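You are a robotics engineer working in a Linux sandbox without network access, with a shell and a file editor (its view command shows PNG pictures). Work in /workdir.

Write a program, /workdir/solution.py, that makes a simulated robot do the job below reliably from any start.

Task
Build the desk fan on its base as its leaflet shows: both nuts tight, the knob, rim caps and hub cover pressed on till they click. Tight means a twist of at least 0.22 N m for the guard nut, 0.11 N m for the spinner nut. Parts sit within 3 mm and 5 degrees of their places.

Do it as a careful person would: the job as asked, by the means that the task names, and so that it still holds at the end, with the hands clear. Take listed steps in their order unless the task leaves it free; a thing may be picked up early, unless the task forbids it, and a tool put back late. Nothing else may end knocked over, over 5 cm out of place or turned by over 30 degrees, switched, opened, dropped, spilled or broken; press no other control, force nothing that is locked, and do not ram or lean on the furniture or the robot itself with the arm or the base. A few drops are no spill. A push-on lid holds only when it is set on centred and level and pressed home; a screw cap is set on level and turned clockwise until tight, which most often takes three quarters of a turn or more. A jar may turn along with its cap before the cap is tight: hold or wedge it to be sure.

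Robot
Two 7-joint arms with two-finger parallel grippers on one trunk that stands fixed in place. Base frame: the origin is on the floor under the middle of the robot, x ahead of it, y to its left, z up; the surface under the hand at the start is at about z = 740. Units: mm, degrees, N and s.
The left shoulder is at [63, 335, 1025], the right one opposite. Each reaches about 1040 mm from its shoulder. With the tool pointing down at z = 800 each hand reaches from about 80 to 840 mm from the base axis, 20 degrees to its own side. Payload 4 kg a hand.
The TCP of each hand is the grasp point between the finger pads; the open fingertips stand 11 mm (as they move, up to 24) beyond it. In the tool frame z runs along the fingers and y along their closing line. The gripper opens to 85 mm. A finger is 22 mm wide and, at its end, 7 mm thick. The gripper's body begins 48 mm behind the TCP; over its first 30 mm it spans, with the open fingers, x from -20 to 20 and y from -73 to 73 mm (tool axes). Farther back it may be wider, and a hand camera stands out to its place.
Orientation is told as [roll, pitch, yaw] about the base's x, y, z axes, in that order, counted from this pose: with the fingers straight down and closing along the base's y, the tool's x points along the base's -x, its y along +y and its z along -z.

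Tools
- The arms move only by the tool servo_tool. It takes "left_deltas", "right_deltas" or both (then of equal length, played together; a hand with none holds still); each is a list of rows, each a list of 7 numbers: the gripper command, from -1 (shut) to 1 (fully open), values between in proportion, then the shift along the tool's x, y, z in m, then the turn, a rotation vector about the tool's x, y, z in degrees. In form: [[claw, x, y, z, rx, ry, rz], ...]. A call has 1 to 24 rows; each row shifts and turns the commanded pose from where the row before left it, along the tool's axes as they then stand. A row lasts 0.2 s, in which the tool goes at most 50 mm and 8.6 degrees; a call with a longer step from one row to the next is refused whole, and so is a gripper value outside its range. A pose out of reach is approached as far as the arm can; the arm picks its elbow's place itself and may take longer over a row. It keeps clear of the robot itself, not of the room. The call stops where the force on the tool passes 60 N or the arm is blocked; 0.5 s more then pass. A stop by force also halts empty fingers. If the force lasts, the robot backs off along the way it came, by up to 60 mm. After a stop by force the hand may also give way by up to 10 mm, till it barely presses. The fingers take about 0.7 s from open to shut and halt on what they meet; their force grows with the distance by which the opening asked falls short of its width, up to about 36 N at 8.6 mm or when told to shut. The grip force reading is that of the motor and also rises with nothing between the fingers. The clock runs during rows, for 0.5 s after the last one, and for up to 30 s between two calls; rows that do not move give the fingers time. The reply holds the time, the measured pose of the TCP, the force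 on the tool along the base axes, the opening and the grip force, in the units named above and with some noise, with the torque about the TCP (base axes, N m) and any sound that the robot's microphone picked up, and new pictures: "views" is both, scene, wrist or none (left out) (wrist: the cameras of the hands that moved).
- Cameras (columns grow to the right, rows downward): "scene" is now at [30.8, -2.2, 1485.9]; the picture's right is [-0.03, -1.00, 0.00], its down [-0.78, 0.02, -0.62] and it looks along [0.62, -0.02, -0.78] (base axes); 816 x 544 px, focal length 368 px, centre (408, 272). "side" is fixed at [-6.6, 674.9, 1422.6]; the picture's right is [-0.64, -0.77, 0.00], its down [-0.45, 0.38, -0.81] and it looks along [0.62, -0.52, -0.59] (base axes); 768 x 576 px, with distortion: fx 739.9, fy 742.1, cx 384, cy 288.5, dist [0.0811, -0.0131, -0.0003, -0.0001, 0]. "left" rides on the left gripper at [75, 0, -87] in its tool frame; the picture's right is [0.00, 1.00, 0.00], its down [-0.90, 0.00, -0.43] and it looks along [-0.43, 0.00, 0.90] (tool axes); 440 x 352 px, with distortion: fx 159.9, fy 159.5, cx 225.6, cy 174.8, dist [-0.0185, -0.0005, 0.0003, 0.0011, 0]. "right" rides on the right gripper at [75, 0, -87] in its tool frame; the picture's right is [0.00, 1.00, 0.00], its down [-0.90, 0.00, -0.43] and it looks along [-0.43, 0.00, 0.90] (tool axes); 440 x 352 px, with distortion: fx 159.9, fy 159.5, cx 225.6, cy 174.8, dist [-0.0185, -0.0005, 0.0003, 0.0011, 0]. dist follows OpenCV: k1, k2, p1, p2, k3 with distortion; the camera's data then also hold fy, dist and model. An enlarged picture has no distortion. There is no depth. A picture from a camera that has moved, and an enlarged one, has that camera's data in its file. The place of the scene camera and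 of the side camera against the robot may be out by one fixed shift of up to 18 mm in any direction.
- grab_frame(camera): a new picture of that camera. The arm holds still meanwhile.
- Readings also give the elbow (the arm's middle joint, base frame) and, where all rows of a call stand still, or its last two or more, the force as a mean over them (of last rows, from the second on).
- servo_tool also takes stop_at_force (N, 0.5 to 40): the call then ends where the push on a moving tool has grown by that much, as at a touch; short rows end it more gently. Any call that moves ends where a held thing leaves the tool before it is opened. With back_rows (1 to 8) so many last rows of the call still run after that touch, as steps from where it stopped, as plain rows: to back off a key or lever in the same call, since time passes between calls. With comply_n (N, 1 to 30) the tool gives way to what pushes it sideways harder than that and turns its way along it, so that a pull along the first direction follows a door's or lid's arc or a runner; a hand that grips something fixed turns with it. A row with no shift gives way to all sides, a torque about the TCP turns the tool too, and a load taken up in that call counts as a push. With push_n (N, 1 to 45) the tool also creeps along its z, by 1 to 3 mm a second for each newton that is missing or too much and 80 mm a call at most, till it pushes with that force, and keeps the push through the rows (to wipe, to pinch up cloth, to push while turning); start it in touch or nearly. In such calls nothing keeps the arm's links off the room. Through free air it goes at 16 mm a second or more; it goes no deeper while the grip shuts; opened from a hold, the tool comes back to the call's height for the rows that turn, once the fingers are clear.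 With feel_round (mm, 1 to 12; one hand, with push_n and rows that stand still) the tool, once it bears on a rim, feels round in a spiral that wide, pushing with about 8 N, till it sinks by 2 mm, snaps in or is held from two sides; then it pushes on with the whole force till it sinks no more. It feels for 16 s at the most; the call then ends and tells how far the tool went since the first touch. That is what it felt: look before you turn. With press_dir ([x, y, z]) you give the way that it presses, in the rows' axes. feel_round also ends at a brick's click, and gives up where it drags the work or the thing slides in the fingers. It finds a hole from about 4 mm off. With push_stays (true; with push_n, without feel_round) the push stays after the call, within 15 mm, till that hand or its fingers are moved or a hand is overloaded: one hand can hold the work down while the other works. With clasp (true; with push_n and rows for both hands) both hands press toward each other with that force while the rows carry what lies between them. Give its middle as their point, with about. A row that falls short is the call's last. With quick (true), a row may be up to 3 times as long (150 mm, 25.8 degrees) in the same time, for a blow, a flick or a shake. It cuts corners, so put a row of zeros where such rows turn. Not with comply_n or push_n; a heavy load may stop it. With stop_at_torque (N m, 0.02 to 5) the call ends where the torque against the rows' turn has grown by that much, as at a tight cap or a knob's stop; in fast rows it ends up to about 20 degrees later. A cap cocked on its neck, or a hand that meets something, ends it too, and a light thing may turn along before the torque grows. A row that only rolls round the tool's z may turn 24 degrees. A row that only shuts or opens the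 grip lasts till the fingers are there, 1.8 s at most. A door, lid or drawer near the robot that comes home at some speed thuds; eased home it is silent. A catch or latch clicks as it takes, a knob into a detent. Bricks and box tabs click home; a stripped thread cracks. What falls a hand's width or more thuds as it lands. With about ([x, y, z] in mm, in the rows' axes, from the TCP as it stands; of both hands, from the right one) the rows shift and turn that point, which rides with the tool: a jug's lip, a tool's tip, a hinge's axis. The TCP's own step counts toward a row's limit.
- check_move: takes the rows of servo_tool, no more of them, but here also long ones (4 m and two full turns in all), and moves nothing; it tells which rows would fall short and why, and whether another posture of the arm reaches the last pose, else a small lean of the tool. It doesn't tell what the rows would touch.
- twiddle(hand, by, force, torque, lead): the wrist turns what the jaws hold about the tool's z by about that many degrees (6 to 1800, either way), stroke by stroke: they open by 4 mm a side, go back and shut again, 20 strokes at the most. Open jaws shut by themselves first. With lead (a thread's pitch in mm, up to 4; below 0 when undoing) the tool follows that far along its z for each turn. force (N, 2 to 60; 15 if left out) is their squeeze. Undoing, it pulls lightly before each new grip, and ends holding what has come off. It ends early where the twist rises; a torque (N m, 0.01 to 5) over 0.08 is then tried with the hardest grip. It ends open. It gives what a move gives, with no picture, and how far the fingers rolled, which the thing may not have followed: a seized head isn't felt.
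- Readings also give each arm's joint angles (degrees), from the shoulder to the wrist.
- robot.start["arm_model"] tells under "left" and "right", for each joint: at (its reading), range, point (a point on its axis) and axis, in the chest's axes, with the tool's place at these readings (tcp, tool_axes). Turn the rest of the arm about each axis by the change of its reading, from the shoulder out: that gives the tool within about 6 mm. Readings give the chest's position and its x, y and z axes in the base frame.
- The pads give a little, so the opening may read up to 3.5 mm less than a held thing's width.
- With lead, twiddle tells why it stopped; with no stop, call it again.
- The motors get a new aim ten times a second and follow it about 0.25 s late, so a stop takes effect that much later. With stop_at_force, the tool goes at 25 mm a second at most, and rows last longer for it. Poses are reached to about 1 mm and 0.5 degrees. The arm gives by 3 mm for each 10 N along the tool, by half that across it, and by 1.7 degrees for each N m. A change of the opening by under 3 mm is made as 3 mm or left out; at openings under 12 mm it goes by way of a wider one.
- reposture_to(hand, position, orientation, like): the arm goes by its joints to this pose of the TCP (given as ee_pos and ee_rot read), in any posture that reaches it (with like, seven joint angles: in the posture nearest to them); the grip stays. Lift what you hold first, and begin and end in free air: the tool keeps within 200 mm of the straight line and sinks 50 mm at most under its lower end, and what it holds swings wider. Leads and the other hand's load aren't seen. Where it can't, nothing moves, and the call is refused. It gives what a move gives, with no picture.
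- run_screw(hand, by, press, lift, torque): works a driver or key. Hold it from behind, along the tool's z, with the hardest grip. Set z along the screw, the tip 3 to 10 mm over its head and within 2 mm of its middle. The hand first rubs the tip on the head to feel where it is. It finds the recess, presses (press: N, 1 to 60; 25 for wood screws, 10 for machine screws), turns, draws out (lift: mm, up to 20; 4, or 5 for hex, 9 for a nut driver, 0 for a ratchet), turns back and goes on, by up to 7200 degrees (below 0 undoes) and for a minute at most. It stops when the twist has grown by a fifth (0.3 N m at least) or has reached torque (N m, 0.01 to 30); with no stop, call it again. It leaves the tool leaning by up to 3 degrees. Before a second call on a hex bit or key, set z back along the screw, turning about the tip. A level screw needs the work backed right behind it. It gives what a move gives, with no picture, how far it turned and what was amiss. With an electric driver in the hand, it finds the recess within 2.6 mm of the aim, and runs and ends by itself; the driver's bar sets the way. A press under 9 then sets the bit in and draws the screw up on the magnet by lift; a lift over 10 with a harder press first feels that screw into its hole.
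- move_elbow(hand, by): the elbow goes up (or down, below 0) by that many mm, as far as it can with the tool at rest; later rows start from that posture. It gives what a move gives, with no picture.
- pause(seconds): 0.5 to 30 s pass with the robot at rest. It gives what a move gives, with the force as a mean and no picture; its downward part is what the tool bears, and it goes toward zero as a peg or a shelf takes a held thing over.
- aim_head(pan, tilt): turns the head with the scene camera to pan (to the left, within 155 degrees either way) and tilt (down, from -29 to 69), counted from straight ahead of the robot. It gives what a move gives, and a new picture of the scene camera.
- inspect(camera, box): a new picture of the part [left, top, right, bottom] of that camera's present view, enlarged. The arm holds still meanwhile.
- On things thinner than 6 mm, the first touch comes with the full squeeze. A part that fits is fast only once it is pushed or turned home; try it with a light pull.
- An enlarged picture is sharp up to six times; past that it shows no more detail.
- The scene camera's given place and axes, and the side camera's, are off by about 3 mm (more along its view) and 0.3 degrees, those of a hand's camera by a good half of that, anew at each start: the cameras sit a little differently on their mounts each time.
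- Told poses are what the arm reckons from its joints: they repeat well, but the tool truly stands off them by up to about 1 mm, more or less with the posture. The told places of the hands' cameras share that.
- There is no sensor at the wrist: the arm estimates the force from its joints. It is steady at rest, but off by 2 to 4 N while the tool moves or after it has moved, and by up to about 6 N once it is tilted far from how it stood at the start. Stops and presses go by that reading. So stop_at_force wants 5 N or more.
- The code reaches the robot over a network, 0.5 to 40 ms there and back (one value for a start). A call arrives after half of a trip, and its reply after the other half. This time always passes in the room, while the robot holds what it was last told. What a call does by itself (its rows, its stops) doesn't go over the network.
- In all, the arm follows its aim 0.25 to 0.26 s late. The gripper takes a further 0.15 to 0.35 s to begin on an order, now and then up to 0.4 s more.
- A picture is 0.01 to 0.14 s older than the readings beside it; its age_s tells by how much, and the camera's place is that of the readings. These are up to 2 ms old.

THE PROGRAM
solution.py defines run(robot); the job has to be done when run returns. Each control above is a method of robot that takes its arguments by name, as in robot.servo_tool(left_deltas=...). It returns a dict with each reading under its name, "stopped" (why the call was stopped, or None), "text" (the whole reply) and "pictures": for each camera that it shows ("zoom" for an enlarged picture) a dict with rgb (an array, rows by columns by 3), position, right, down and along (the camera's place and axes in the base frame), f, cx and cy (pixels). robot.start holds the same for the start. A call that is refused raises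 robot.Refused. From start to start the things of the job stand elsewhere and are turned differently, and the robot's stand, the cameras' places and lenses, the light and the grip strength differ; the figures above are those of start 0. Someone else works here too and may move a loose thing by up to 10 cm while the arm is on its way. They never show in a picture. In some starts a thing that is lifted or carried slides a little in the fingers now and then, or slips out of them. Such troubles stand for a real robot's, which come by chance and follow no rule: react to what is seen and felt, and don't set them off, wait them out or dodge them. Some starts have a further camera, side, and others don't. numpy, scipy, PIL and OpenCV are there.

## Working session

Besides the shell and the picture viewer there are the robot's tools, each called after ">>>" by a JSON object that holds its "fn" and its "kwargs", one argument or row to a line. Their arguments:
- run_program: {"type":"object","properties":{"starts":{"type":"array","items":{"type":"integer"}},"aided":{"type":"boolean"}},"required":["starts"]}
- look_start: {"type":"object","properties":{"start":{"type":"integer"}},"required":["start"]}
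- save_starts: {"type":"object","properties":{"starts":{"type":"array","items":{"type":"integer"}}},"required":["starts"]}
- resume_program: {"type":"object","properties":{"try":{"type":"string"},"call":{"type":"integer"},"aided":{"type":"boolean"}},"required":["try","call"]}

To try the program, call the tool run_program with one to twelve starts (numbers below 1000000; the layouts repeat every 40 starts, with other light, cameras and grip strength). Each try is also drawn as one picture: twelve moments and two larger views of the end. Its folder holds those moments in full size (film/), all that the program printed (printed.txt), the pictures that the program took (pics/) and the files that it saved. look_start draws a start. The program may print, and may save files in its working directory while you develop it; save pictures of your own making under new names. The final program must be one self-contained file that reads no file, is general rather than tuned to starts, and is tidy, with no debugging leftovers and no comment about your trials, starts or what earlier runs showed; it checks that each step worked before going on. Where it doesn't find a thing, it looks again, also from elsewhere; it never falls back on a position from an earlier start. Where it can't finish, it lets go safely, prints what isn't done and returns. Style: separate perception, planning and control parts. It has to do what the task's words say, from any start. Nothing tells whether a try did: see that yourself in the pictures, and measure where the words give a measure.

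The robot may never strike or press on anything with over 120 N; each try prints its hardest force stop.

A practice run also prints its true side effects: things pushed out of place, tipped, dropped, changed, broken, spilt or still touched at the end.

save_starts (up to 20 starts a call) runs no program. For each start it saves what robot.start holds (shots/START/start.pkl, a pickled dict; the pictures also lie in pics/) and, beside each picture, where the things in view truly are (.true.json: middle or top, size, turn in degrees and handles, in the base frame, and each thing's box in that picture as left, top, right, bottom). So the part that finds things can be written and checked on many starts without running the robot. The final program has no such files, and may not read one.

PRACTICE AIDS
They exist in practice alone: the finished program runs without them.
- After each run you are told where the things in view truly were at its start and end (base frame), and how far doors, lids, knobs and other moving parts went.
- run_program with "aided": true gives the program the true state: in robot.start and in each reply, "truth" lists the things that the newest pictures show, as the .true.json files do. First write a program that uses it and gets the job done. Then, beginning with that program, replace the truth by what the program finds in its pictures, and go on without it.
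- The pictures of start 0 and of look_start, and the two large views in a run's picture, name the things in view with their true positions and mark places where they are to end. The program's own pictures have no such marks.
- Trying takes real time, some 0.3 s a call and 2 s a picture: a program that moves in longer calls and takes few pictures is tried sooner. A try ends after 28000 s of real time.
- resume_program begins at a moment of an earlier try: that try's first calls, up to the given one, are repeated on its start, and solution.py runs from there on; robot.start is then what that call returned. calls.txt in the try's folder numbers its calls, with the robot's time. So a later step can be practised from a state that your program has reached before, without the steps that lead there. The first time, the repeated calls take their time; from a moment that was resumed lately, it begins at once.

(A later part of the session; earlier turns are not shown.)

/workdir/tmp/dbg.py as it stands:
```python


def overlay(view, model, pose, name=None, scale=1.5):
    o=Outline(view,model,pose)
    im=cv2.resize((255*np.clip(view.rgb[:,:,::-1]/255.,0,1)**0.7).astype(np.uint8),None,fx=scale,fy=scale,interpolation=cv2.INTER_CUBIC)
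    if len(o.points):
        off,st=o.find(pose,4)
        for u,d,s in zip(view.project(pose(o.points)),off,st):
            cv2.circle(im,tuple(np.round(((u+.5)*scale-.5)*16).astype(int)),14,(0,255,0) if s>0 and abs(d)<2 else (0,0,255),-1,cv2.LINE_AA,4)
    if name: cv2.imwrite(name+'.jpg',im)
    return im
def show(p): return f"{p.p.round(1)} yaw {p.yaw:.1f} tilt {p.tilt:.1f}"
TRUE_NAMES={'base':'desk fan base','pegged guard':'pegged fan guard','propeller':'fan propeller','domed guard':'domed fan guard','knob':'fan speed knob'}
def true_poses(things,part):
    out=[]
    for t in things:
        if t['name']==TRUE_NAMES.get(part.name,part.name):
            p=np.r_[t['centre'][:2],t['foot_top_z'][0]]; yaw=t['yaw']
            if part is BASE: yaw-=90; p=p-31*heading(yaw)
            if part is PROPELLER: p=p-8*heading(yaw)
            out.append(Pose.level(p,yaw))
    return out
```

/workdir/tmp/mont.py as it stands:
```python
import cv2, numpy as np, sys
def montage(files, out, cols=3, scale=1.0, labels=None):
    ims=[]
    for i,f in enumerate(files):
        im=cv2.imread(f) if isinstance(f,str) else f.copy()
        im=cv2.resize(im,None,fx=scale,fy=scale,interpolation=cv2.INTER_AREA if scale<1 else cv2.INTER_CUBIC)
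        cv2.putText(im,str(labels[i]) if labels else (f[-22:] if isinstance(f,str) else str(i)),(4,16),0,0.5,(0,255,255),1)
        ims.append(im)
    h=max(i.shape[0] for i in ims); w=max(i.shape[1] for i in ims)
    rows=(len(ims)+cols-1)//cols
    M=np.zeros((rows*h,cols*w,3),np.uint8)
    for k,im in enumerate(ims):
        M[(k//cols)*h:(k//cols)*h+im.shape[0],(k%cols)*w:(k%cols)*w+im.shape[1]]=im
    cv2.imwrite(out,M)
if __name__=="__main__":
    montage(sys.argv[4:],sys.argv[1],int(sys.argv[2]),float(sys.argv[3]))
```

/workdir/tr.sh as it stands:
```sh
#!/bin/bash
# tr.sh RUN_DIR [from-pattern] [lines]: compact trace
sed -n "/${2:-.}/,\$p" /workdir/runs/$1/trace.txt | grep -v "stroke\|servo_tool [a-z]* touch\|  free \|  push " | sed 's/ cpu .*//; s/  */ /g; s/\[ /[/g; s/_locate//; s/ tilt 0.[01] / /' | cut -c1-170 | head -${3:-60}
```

```bash
cd /workdir && ./tr.sh 043_start123 "DROPPED propeller" 48; ls runs/043_start123/*.jpg | tail -42 | head -12
```

```text
[518.4 #254] >>> DROPPED propeller at [500. -39. 985.]
[518.4 #254] MOVE FAILED right [499.1 -38.9 985. ] [0.4 -0. 0.1] [26. 33. -13. 74. 8. 74. -10.] w 0.0
[518.4 #254] >>> Trouble: the right arm was stopped: the held thing left the tool (emulated).
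[518.4 #254] STATE 254
[518.4 #254] free_hands
[523.0 #257] survey
[524.0 #260] o050_base [495.7 -39.7 740. ] yaw 14.6 s 0.85 moved [-3.7 0.1 0. ] err [-2.3 0.3 -0. ] yaw -0.4
[524.0 #260] loose [('domed guard', [740.0, -400.0]), ('propeller', [620.0, -108.0]), ('hub cover', [580.0, -418.0]), ('spinner nut', [726.0, 326.0]), ('rim cap', [606.0,
[524.0 #260] true [('fan prope', [510.0, -94.0, 883.0], 14)]
[528.4 #262] o051_base [499.4 -40. 740. ] yaw 14.9 s 0.88 moved [3.7 -0.2 0. ] err [1.4 0. 0. ] yaw -0.1
[528.4 #262] o052_turned_base [499.4 -40. 740. ] yaw 14.9 s 0.96 moved [0. 0. 0.] err [1.4 0. 0. ] yaw -0.1
[533.9 #264] o053_base [499.2 -39.7 740. ] yaw 14.9 s 0.89 moved [-0.2 0.3 0. ] err [1.1 0.3 0. ] yaw -0.1
[533.9 #264] o054_seated_propeller [499.5 -39.7 860.9] yaw 14.9 s 0.52 moved [0.3 0. -0.1] err [-9. 46.5 11.9] TRUETILT 14
[533.9 #264] take right propeller 
[536.9 #266] o055_loose_propeller [605.3 -87.2 740. ] yaw 0.0 s 0.10 moved [-14.7 20.8 0. ] err [96.8 -1.1 -109. ] TRUETILT 14
[536.9 #266] >>> Trouble: the propeller is not where it was.
[536.9 #266] STATE 266
[536.9 #266] free_hands
[541.3 #269] survey
[542.3 #272] o056_base [495.7 -39.7 740.1] yaw 14.6 s 0.85 moved [-3.5 0. 0. ] err [-2.3 0.3 0.1] yaw -0.4
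[542.3 #272] loose [('domed guard', [740.0, -400.0]), ('hub cover', [580.0, -418.0]), ('spinner nut', [726.0, 326.0]), ('rim cap', [606.0, 120.0]), ('rim cap', [606.0, 17
[542.3 #272] true [('fan prope', [510.0, -94.0, 883.0], 14)]
[546.8 #274] o057_base [499.1 -40. 740.1] yaw 14.8 s 0.89 moved [3.3 -0.3 0. ] err [1. 0. 0.1] yaw -0.2
[546.8 #274] o058_turned_base [499.1 -40. 740.1] yaw 14.8 s 0.97 moved [0. 0. 0.] err [1. 0. 0.1] yaw -0.2
[552.2 #276] o059_base [499.2 -39.9 740.1] yaw 14.9 s 0.90 moved [0.1 0.1 0. ] err [1.1 0.1 0.1] yaw -0.1
[552.2 #276] o060_seated_propeller [499.2 -39.6 861.8] yaw 14.9 s 0.48 moved [0. 0.2 0.8] err [-9.3 46.5 12.8] TRUETILT 14
[552.2 #276] search 
[553.4 #279] o061_loose_propeller [523.4 -184. 740. ] yaw -0.3 s 0.13 moved [13.4 12. -0. ] err [14.9 -97.9 -109. ] TRUETILT 14
[553.4 #280] o062_loose_propeller [519.6 -171.5 740. ] yaw 0.1 s 0.13 moved [7.6 22.5 0. ] err [11.2 -85.4 -109. ] TRUETILT 14
[553.4 #281] o063_loose_propeller [514.7 -67.1 840.7] yaw 0.7 s 0.47 moved [-9.3 8.9 -0. ] err [6.2 19. -8.3] TRUETILT 14
[553.4 #281] look_for None
[557.4 #284] o064_loose_propeller [597.8 -224.1 744. ] yaw 0.3 s 0.20 moved [13.8 -14.1 -0. ] err [89.3 -137.9 -105. ] TRUETILT 14
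[557.4 #285] o065_loose_propeller [597.9 -224.2 744. ] yaw 0.3 s 0.21 moved [13.9 -14.2 0. ] err [89.4 -138. -105. ] TRUETILT 14
[557.4 #286] o066_loose_propeller [502.7 -66.4 840.7] yaw 0.0 s 0.45 moved [4.7 19.6 0. ] err [-5.8 19.8 -8.3] TRUETILT 14
[557.4 #286] look_for None
[564.8 #290] o067_loose_propeller [554.1 -173.7 740. ] yaw -0.5 s 0.28 moved [12.1 -15.7 -0. ] err [45.7 -87.5 -109. ] TRUETILT 14
[564.8 #291] o068_loose_propeller [495.3 -106.9 840.7] yaw -0.4 s 0.49 moved [-20.7 1.1 -0. ] err [-13.2 -20.7 -8.3] TRUETILT 14
[564.8 #291] look_for ('propeller', array([495.3, -106.9, 840.7]))
[564.8 #291] take right propeller 
[568.3 #293] o069_loose_propeller [479.7 -98.8 840.7] yaw -0.4 s 0.33 moved [-15.6 8.1 0. ] err [-28.8 -12.7 -8.3] TRUETILT 14
[568.3 #293] >>> Trouble: the propeller is not where it was.
[568.3 #293] STATE 293
[568.3 #293] free_hands
[572.5 #296] survey
[573.5 #299] o070_base [495.8 -39.7 740.1] yaw 14.6 s 0.86 moved [-3.4 0.1 0. ] err [-2.3 0.3 0.1] yaw -0.4
[573.5 #299] loose [('domed guard', [740.0, -400.0]), ('hub cover', [580.0, -418.0]), ('spinner nut', [726.0, 326.0]), ('rim cap', [606.0, 120.0]), ('rim cap', [606.0, 17
[573.5 #299] true [('fan prope', [510.0, -94.0, 883.0], 14)]
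[577.8 #301] o071_base [499.2 -40.1 740.1] yaw 14.8 s 0.90 moved [3.4 -0.3 0. ] err [1.1 -0. 0.1] yaw -0.2
runs/043_start123/o098_locate_loose_propeller.jpg
runs/043_start123/o099_locate_loose_propeller.jpg
runs/043_start123/o100_locate_loose_propeller.jpg
runs/043_start123/o101_locate_loose_propeller.jpg
runs/043_start123/o102_locate_base.jpg
runs/043_start123/o103_locate_base.jpg
runs/043_start123/o104_locate_turned_base.jpg
runs/043_start123/o105_locate_base.jpg
runs/043_start123/o106_locate_seated_propeller.jpg
runs/043_start123/o107_locate_loose_propeller.jpg
runs/043_start123/o108_locate_loose_propeller.jpg
runs/043_start123/o109_locate_loose_propeller.jpg
```

```bash
cd /workdir && python3 tmp/mont.py tmp/m.png 3 1.0 runs/043_start123/o051*.jpg runs/043_start123/o054*.jpg runs/043_start123/o063*.jpg runs/043_start123/o066*.jpg runs/043_start123/o068*.jpg runs/043_start123/o069*.jpg; ./tr.sh 043_start140 "DROPPED pegged" 24;  ./tr.sh 043_start125 "DROPPED domed" 24
```

```text
[159.0 #98] >>> DROPPED pegged guard at [406. -139. 985.]
[159.0 #98] MOVE FAILED left [405.7 -139. 985.1] [0.8 -0.1 -0.1] [43. 43. -24. 58. 16. 82. -59.] w 0.0
[159.0 #98] >>> Trouble: the left arm was stopped: the held thing left the tool (emulated).
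[159.0 #98] STATE 98
[159.0 #98] free_hands
[164.1 #101] survey
[165.1 #104] o018_base [440.2 -93.2 739.9] yaw -4.6 s 0.76 moved [1. 0.8 0. ] err [0.1 0.6 -0.1] yaw -0.6
[165.1 #104] loose [('domed guard', [674.0, -454.0]), ('propeller', [496.0, -356.0]), ('hub cover', [676.0, -304.0]), ('guard nut', [716.0, 284.0]), ('spinner nut', [648.
[165.1 #104] true [('pegged fa', [419.0, -202.0, 801.0], 41)]
[169.7 #106] o019_base [439.2 -93.8 739.9] yaw -4.3 s 0.82 moved [-1. -0.6 -0. ] err [-0.9 0.1 -0.1] yaw -0.3
[169.7 #106] o020_turned_base [439.2 -93.8 739.9] yaw -4.3 s 0.90 moved [-0. -0. 0.] err [-0.9 0.1 -0.1] yaw -0.3
[172.9 #108] o021_base [439.2 -93.7 739.9] yaw -4.3 s 0.81 moved [0. 0.1 0. ] err [-0.9 0.2 -0.1] yaw -0.3
[172.9 #108] o022_seated_pegged_guard [437.2 -92.7 840.5] yaw -5.2 tilt 5.4 s 0.04 moved [-2. 1. 0.3] err [18.2 109.3 112.5] TRUETILT 41 yaw -0.2
[172.9 #108] search 
[175.5 #110] look_for None
[179.5 #112] look_for None
[186.9 #115] look_for None
[191.6 #118] look_for None
[194.0 #120] look_for None
[196.8 #122] look_for None
[199.2 #124] look_for None
[205.2 #127] look_for None
[208.4 #129] look_for None
[211.2 #131] look_for None
[587.5 #245] >>> DROPPED domed guard at [530. -136. 984.]
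[587.5 #245] MOVE FAILED right [529.7 -135.5 985. ] [0.3 -0.2 -0.9] [18. 30. -8. 78. 4. 72. -13.] w 0.0
[587.5 #245] >>> Trouble: the right arm was stopped: the held thing left the tool (emulated).
[587.5 #245] STATE 245
[587.5 #245] free_hands
[591.6 #248] survey
[592.6 #251] o050_base [528. -2.9 740.1] yaw 13.1 s 0.50 moved [-1.5 -0.7 -0. ] err [-1.8 -0.9 0.1] yaw 0.1
[592.6 #251] loose [('domed guard', [374.0, -512.0]), ('hub cover', [622.0, -350.0]), ('rim cap', [576.0, 194.0]), ('rim cap', [570.0, 346.0]), ('rim cap', [574.0, 244.0]
[592.6 #251] true [('domed fan', [332.0, -69.0, 763.0], 180)]
[597.1 #253] o051_base [529.9 -0.8 740.1] yaw 13.0 s 0.86 moved [1.9 2.1 -0. ] err [0.1 1.2 0.1] yaw -0.0
[597.1 #253] o052_turned_base [529.9 -0.8 740.1] yaw 13.0 s 0.93 moved [0. -0. -0.] err [0.1 1.2 0.1] yaw -0.0
[603.4 #255] o053_base [530.1 -0.6 740.1] yaw 12.9 s 0.87 moved [0.2 0.2 -0. ] err [0.3 1.4 0.1] yaw -0.1
[603.4 #255] o054_seated_domed_guard [526.8 1.5 875.5] yaw 16.3 tilt 2.5 s 0.29 moved [-3.9 2. -0.7] err [194.8 70.5 135.5] TRUETILT 180 yaw -28.7
[603.4 #255] take right domed guard 
[607.0 #257] o055_loose_domed_guard [379.4 -531.6 740. ] yaw -8.3 s 0.06 moved [5.4 -19.6 0. ] err [47.4 -462.6 0. ] TRUETILT 180 yaw 36.7
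[607.0 #257] >>> Trouble: the domed guard is not where it was.
[607.0 #257] STATE 257
[607.0 #257] free_hands
[610.4 #260] survey
[611.4 #263] o056_base [528.2 -2.8 740.1] yaw 13.2 s 0.49 moved [-1.9 -2.3 0. ] err [-1.6 -0.9 0.1] yaw 0.2
[611.4 #263] loose [('domed guard', [374.0, -498.0]), ('hub cover', [622.0, -350.0]), ('rim cap', [576.0, 194.0]), ('rim cap', [570.0, 346.0]), ('rim cap', [574.0, 246.0]
[611.4 #263] true [('domed fan', [332.0, -69.0, 763.0], 180)]
[615.8 #265] o057_base [530. -0.7 740.1] yaw 13.1 s 0.86 moved [1.8 2.1 -0. ] err [0.2 1.3 0.1] yaw 0.1
[615.8 #265] o058_turned_base [530. -0.7 740. ] yaw 13.1 s 0.94 moved [-0. 0. -0.] err [0.2 1.3 0. ] yaw 0.1
```

View /workdir/tmp/m.png

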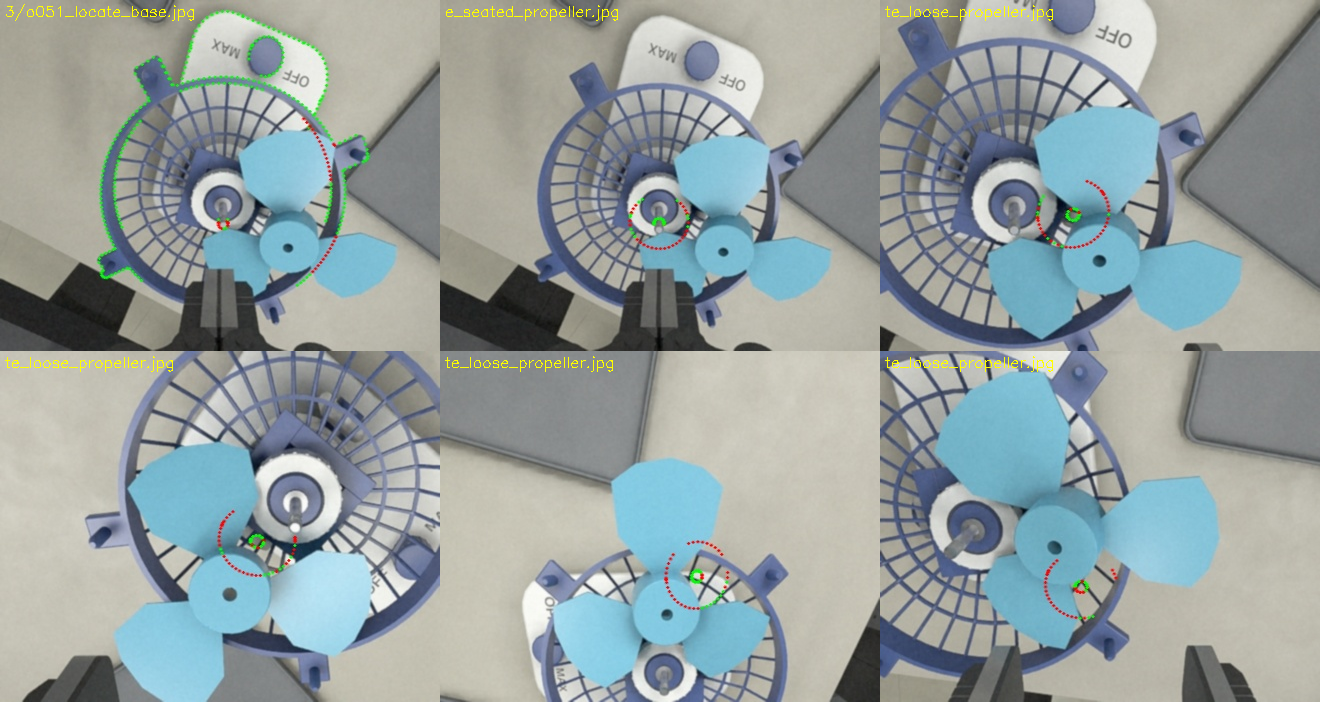

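```bash
cd /workdir && ls && cat mk.sh && wc -l src/*.py
```

```text
__pycache__
bak
mk.sh
pics
runs
shots
solution.py
src
start0
tmp
tr.sh
#!/bin/bash
# mk.sh [extra files]: concatenates the sources into solution.py; with extra files also the debug helpers
cd /workdir; if [ -n "$1" ]; then cat src/[a-z]_*.py tmp/dbg.py "$@" > solution.py; else cat src/[a-z]_*.py > solution.py; fi
python3 -m py_compile solution.py
   92 src/a_head.py
  139 src/b_solids.py
  135 src/c_parts.py
  205 src/d_fit.py
  219 src/e_survey.py
  125 src/f_measure.py
  399 src/g_plan.py
  316 src/h_control.py
  525 src/z_job.py
 2155 total
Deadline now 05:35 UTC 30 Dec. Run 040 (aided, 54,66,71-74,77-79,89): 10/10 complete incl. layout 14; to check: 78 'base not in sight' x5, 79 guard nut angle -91
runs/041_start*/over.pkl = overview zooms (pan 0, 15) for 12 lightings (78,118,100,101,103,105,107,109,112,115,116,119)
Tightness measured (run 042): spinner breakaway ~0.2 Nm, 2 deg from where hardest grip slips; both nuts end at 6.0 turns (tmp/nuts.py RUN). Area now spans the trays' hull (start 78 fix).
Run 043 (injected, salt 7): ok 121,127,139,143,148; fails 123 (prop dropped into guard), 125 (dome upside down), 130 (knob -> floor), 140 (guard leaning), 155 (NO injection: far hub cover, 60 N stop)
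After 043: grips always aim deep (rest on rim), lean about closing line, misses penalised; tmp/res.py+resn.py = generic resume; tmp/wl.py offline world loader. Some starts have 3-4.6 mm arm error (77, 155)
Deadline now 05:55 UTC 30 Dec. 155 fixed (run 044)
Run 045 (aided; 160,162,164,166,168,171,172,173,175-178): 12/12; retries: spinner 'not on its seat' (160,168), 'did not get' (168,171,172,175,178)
```

```bash
cd /workdir && cat src/a_head.py src/b_solids.py src/c_parts.py
```

```text
"""Builds the desk fan on its base, in the order of its leaflet.

Layout: geometry helpers, the shapes of the parts, perception, planning,
control, and the job itself. Lengths are in mm, angles in degrees, forces in N.
"""
import itertools

import cv2
import numpy as np
from scipy import ndimage
from scipy.spatial.transform import Rotation


# ============================================================================
# Geometry
# ============================================================================

UP = np.array([0.0, 0.0, 1.0])
FINGERS_DOWN = np.diag([-1.0, 1.0, -1.0])


def unit(v):
    v = np.asarray(v, float)
    return v / np.maximum(np.linalg.norm(v, axis=-1, keepdims=True), 1e-9)


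def turn(rotvec):
    return Rotation.from_rotvec(np.asarray(rotvec, float), degrees=True).as_matrix()


def rotvec_of(matrix):
    return Rotation.from_matrix(matrix).as_rotvec(degrees=True)


def wrap(angle, period=360.0):
    return (angle + period / 2) % period - period / 2


def heading(angle):
    return np.array([np.cos(np.radians(angle)), np.sin(np.radians(angle)), 0.0])


def bearing(v):
    return float(np.degrees(np.arctan2(v[1], v[0])))


class Pose:
    """A rigid placement: rotation R, then shift p."""

    def __init__(self, p=(0, 0, 0), R=None):
        self.p = np.array(p, float)
        self.R = np.eye(3) if R is None else np.array(R, float)

    @staticmethod
    def level(p, yaw=0.0):
        return Pose(p, turn(UP * yaw))

    def __matmul__(self, other):
        return Pose(self.p + self.R @ other.p, self.R @ other.R)

    def __call__(self, points):
        return np.asarray(points, float) @ self.R.T + self.p

    def inverse(self):
        return Pose(-self.R.T @ self.p, self.R.T)

    def shifted(self, shift):
        return Pose(self.p + shift, self.R)

    def nudged(self, step):
        """Shifted by step[:3] and turned about its own origin by step[3:]."""
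        return Pose(self.p + step[:3], turn(step[3:]) @ self.R)

    @property
    def yaw(self):
        return bearing(self.R[:, 0])

    @property
    def tilt(self):
        return float(np.degrees(np.arccos(np.clip(self.R[2, 2], -1, 1))))


def tool_pose(point, yaw, lean=0.0):
    """Fingers down, turned by yaw, then leant about their closing line."""
    return Pose(point, turn(UP * yaw) @ turn([0, lean, 0]) @ FINGERS_DOWN)


def yaw_and_tilt(tool):
    """Splits the tool's attitude into a yaw and a following turn about a level axis."""
    axis = np.cross(-UP, tool.R[:, 2])
    tilt = unit(axis) * np.degrees(np.arctan2(np.linalg.norm(axis), -tool.R[2, 2]))
    return bearing((turn(-tilt) @ tool.R @ FINGERS_DOWN)[:, 0]), tilt


# ============================================================================
# Shapes. A part is a list of solids in its own frame, z up from its foot.
# A solid gives its outline (points, tangents, outward hints, edge rounding)
# and the distance at which rays enter it.
# ============================================================================

NOTHING, WHITE, NAVY, AZURE, ORANGE, STEEL, HAND = range(7)


def _slab(start, rays, low, high):
    """The stretch of each ray in which one coordinate lies between two bounds."""
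    rays = np.where(np.abs(rays) < 1e-9, 1e-9, rays)
    a, b = (low - start) / rays, (high - start) / rays
    return np.minimum(a, b), np.maximum(a, b)


def _within_radius(start, rays, radius):
    """The stretch of each ray that lies within a radius of the z axis."""
    a = np.maximum((rays[:, :2] ** 2).sum(1), 1e-12)
    b = rays[:, :2] @ start[:2]
    square = b * b - a * (start[:2] @ start[:2] - radius ** 2)
    root = np.sqrt(np.maximum(square, 0))
    return (np.where(square > 0, (-b - root) / a, np.inf),
            np.where(square > 0, (-b + root) / a, -np.inf))


def _ring(radius, spacing):
    count = int(max(12, 2 * np.pi * radius / spacing))
    angles = np.arange(count) * 2 * np.pi / count
    outward = np.stack([np.cos(angles), np.sin(angles), 0 * angles], 1)
    return outward, np.cross(UP, outward)


def _line(a, b, outward, rounding, spacing):
    count = int(max(2, np.linalg.norm(b - a) / spacing))
    points = a + np.outer((np.arange(count) + 0.5) / count, b - a)
    return points, np.tile(unit(b - a), (count, 1)), np.tile(outward, (count, 1)), rounding


class Tube:
    """An upright cylinder, with a bore if it has one. rounding: one value, or top and foot."""

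    def __init__(self, tone, radius, z0, z1, bore=0.0, at=(0, 0), rounding=0.0, sharp=True):
        self.tone, self.radius, self.z0, self.z1 = tone, radius, z0, z1
        self.bore, self.sharp = bore, sharp
        self.top, self.foot = np.broadcast_to(rounding, 2)
        self.at = np.array([at[0], at[1], 0.0])

    def outline(self, eye, spacing):
        low, high = self.z0 + self.foot, self.z1 - self.top
        for z, side, b in ((high, 1, self.top), (low, -1, self.foot)):
            out, along = _ring(self.radius, spacing)
            yield self.at + out * (self.radius - b) + UP * z, along, out + side * UP, b
        if self.bore:
            for z, side in ((self.z1, 1), (self.z0, -1)):
                out, along = _ring(self.bore, spacing)
                yield self.at + out * self.bore + UP * z, along, side * UP - out, 0.0
        to_eye = eye - self.at
        reach = np.hypot(*to_eye[:2])
        if reach > self.radius:
            for side in (1, -1):
                out = heading(bearing(to_eye) + side * np.degrees(np.arccos(self.radius / reach)))
                foot = self.at + out * self.radius
                yield _line(foot + UP * low, foot + UP * high, out, 0.0, spacing)

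    def hit(self, eye, rays):
        start = eye - self.at
        z_in, z_out = _slab(start[2], rays[:, 2], self.z0, self.z1)
        r_in, r_out = _within_radius(start, rays, self.radius)
        near, far = np.maximum(z_in, r_in), np.minimum(z_out, r_out)
        if self.bore:
            b_in, b_out = _within_radius(start, rays, self.bore)
            near = np.where((b_in < near) & (near < b_out), b_out, near)
        return np.where((near < far) & (far > 0), near, np.inf)


class Block:
    """An upright box, turned by yaw."""

    def __init__(self, tone, half, z0, z1, at=(0, 0), yaw=0.0, rounding=0.0, sharp=True):
        self.tone, self.rounding, self.sharp = tone, rounding, sharp
        self.half = np.array([half[0], half[1], (z1 - z0) / 2])
        self.pose = Pose.level([at[0], at[1], (z0 + z1) / 2], yaw)

    def outline(self, eye, spacing):
        half = self.half - self.rounding
        for axis in (0, 1):
            along = np.eye(3)[axis] * half[axis]
            for side in (1, -1):
                for level in (1, -1):
                    out = np.eye(3)[1 - axis] * side + UP * level
                    yield _line(self.pose(out * half - along), self.pose(out * half + along),
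                                self.pose.R @ out, self.rounding, spacing)

    def hit(self, eye, rays):
        near, far = _slab(self.pose.inverse()(eye), rays @ self.pose.R, -self.half, self.half)
        near, far = near.max(1), far.min(1)
        return np.where((near < far) & (far > 0), near, np.inf)


class Wire:
    """A level ring of round wire."""

    def __init__(self, tone, radius, z, gauge):
        self.tone, self.radius, self.z, self.gauge, self.sharp = tone, radius, z, gauge, True
        self.hit = Tube(tone, radius + gauge, z - gauge / 2, z + gauge / 2, radius - gauge).hit

    def outline(self, eye, spacing):
        out, along = _ring(self.radius, spacing)
        for side in (1, -1):
            yield out * self.radius + UP * self.z, along, out * side, self.gauge


class Turned:
    """A solid that is put into another attitude."""

    def __init__(self, solid, pose):
        self.solid, self.pose, self.tone, self.sharp = solid, pose, solid.tone, solid.sharp

    def outline(self, eye, spacing):
        for points, along, out, rounding in self.solid.outline(self.pose.inverse()(eye), spacing):
            yield self.pose(points), along @ self.pose.R.T, out @ self.pose.R.T, rounding

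    def hit(self, eye, rays):
        return self.solid.hit(self.pose.inverse()(eye), rays @ self.pose.R)


def first_hit(eye, rays, things):
    """Distance to, and tone of, the nearest solid along each ray. things: (solids, pose) pairs."""
    depth, tone = np.full(len(rays), np.inf), np.full(len(rays), NOTHING)
    for solids, pose in things:
        start, local = pose.inverse()(eye), rays @ pose.R
        for solid in solids:
            distance = solid.hit(start, local)
            nearer = distance < depth
            depth[nearer], tone[nearer] = distance[nearer], solid.tone
    return depth, tone


class Part:
    """What is known of a part.

    solids: its shape. veil: the space that its fine wires fill. marks: rings by which it is
    spotted from afar (tone, height, inner and outer radius, the share of that tone that rules
    the part out, the share that suits it). period: it looks the same after this turn, 0 if round.
    width: the opening that holds it. tips: the height of the fingertips over its foot.
    holds: where on it the fingers can close; on its axis if None.

    A plug has a socket in its foot. Once dropped it may be lying or inverted; these stances
    are parts of their own, whose upright is the plug.
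    """

    def __init__(self, name, solids, marks, radius, height, width, tips=2.5, period=0.0,
                 veil=(), holds=None):
        self.name, self.solids, self.marks = name, solids, marks
        self.cover = list(solids) + list(veil)
        self.radius, self.height, self.period = radius, height, period
        self.width, self.tips, self.holds = width, tips, holds
        self.tone, self.upright = marks[0][0], self
        self.socket = self.lying = self.inverted = None

    @property
    def fallen(self):
        return self.upright is not self

    @property
    def spare(self):
        """How much higher than their place the fingertips still get a hold."""
        return min(8.0, self.height - 4 - self.tips)

    def bounds(self, pose, margin=6.0):
        """Points round the part, to frame a picture."""
        return pose([heading(angle) * (self.radius + margin) + UP * z
                     for angle in range(0, 360, 30) for z in (0, self.height)])


def _round_part(name, tone, radius, height, width, bore=0.0, rounding=(1.2, 0.3)):
    outside = (radius + 3, radius + 7, 0.8, 0.35)
    marks = [(tone, height, max(bore + 2, radius - 7), radius - 1.5, 0.45, 0.9),
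             (tone, height, *outside), (tone, 0, *outside),
             (tone, height, 0, bore - 5, 0.9, 0.3) if bore else (tone, 2, 0, radius - 3, 0.45, 0.9)]
    solids = [Tube(tone, radius, 0, height, bore, rounding=rounding)]
    return Part(name, solids, marks, radius, height, width)


def _plug(name, tone, radius, height, width, socket):
    """A plug with its fallen stances. Lying, it has its socket toward +x."""
    plug = _round_part(name, tone, radius, height, width)
    on_side = Turned(plug.solids[0], Pose((height / 2, 0, radius), turn([0, -90, 0])))
    on_top = Turned(plug.solids[0], Pose((0, 0, height), turn([180, 0, 0])))
    plug.lying = Part(name, [on_side], plug.marks, np.hypot(radius, height / 2), 2 * radius, width,
                      tips=max(radius - 7, 2.5), period=180, holds=[Pose(), Pose(R=turn(UP * 180))])
    plug.inverted = Part(name, [on_top], plug.marks, radius, height, width)
    plug.socket, plug.lying.upright, plug.inverted.upright = socket, plug, plug
    return plug


def _veil(radius, z):
    return Tube(NOTHING, radius, z, z + 0.5, sharp=False)


PEG_CIRCLE = 90.0
PEG_ANGLES = (45, 135, 225, 315)
SPINDLE = np.array([105.4, 0.0, 0.0])
PLATE_CORNERS = [(x, y) for x in (-35.3, 97.7) for y in (-31.5, 31.5)]

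BASE = Part(
    "base",
    [Block(WHITE, (96.5, 31.5), 0, 28.2, at=(31.2, 0), rounding=1.5),
     Block(WHITE, (66.5, 61.5), 0, 28.2, at=(31.2, 0), rounding=1.5),
     *[Tube(WHITE, 30, 0, 28.2, at=corner, rounding=1.5) for corner in PLATE_CORNERS],
     Tube(STEEL, 3, 28, 38.5, at=SPINDLE, rounding=2),
     Tube(WHITE, 32.6, 45, 100.3, rounding=2),
     Block(WHITE, (15, 5), 28, 86, at=(0, 43), sharp=False),
     Block(WHITE, (15, 5), 28, 86, at=(0, -43), sharp=False),
     Block(NAVY, (9, 52), 62, 80, sharp=False),
     Block(NAVY, (18.1, 18.1), 100, 101.8, rounding=0.3),
     Tube(NAVY, 13.75, 101.8, 117.6, rounding=1.5),
     Tube(STEEL, 6, 117.6, 121),
     Tube(STEEL, 3, 121, 156.5, rounding=1)],
    [(NAVY, 104, 0, 15, 0.3, 0.9), (WHITE, 100, 26, 31, 0.2, 0.9), (WHITE, 28, 48, 58, 0.2, 0.8)],
    radius=135, height=157, width=27.0, tips=105, period=360)

REAR_GUARD = Part(
    "pegged guard",
    [Tube(NAVY, 81.1, 18, 36, bore=77.9), Wire(NAVY, 47, 2.3, 1), Wire(NAVY, 64, 2.3, 1),
     *[Block(NAVY, (5.75, 30), 0, 4, at=heading(a) * 24.25, yaw=a) for a in (0, 90, 180, 270)],
     *[Block(NAVY, (9, 7.8), 30, 36, at=heading(a) * 89, yaw=a, rounding=0.5) for a in PEG_ANGLES],
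     *[Tube(NAVY, 2.9, 36, 51.3, at=heading(a) * PEG_CIRCLE, rounding=2) for a in PEG_ANGLES]],
    [(NAVY, 27, 77, 82, 0.4, 1), (NAVY, 3, 26, 29, 0.3, 1), (NAVY, 36, 104, 112, 0.9, 0.3)],
    radius=98, height=52, width=4.7, tips=21, period=90, veil=[_veil(78, 0)],
    holds=[Pose.level(heading(a) * 79.4, a + side)
           for a in range(0, 360, 90) for side in (90, -90)])

DOME = Part(
    "domed guard",
    [Tube(WHITE, 81, 0, 16, bore=77.7), Wire(WHITE, 40, 33, 1), Wire(WHITE, 62, 33, 1),
     Tube(WHITE, 21, 32, 34), Tube(WHITE, 14.2, 34, 47, rounding=0.5),
     *[Tube(WHITE, 9.4, 0, 6, 3.5, heading(a) * PEG_CIRCLE, 0.5) for a in PEG_ANGLES]],
    [(WHITE, 14, 77, 81, 0.3, 0.9), (WHITE, 47, 0, 12, 0.4, 1), (WHITE, 8, 106, 114, 0.7, 0.2)],
    radius=100, height=47, width=30.1, tips=36, period=90, veil=[_veil(78, 15), _veil(64, 31)])

PROPELLER = Part(
    "propeller",
    [Tube(AZURE, 18.9, 0, 26, rounding=0.5), Tube(AZURE, 70, 1, 13, sharp=False),
     Tube(NAVY, 3.25, 25.9, 26.1)],
    [(AZURE, 26, 6, 17, 0.3, 1), (AZURE, 8, 40, 62, 0.15, 0.6), (AZURE, 8, 76, 100, 0.4, 0)],
    radius=70, height=26, width=38.1, tips=15.5)
PROPELLER.cover[1] = Tube(NOTHING, 70, 1, 13)    # between its blades, anything may show

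GUARD_NUT = _round_part("guard nut", WHITE, 23.3, 12.6, 45.6, bore=14.4, rounding=(0.5, 0))
KNOB = _plug("knob", NAVY, 13.88, 16, 27.6, socket=3.3)
SPINNER = _plug("spinner nut", ORANGE, 12.96, 15, 25.7, socket=3.3)
RIM_CAP = _plug("rim cap", ORANGE, 7.42, 15, 14.9, socket=3.3)
HUB_COVER = _plug("hub cover", NAVY, 20.97, 17, 41.2, socket=14.5)


def fingertip(opening):
    """How far the fingertips stand beyond the TCP."""
    return float(np.sqrt(57.0 ** 2 - ((opening - 11) / 2) ** 2) - 32.3)


def hand_solids(opening):
    """The gripper in the tool frame as its camera sees it, a little oversize."""
    tip, half = fingertip(opening), opening / 2
    solids = [Block(HAND, (22, 45), -90, -44, sharp=False)]
    for side in (1, -1):
        solids += [
            Block(HAND, (12, 6), tip - 38, tip + 0.7, at=(0, side * (half + 5.3)), sharp=False),
            Block(HAND, (15, 12), tip - 45, tip - 14, at=(0, side * (half + 15)), sharp=False),
            Block(HAND, (21, 35), -80, tip - 40, at=(0, side * (half + 33)), sharp=False)]
    return solids
```

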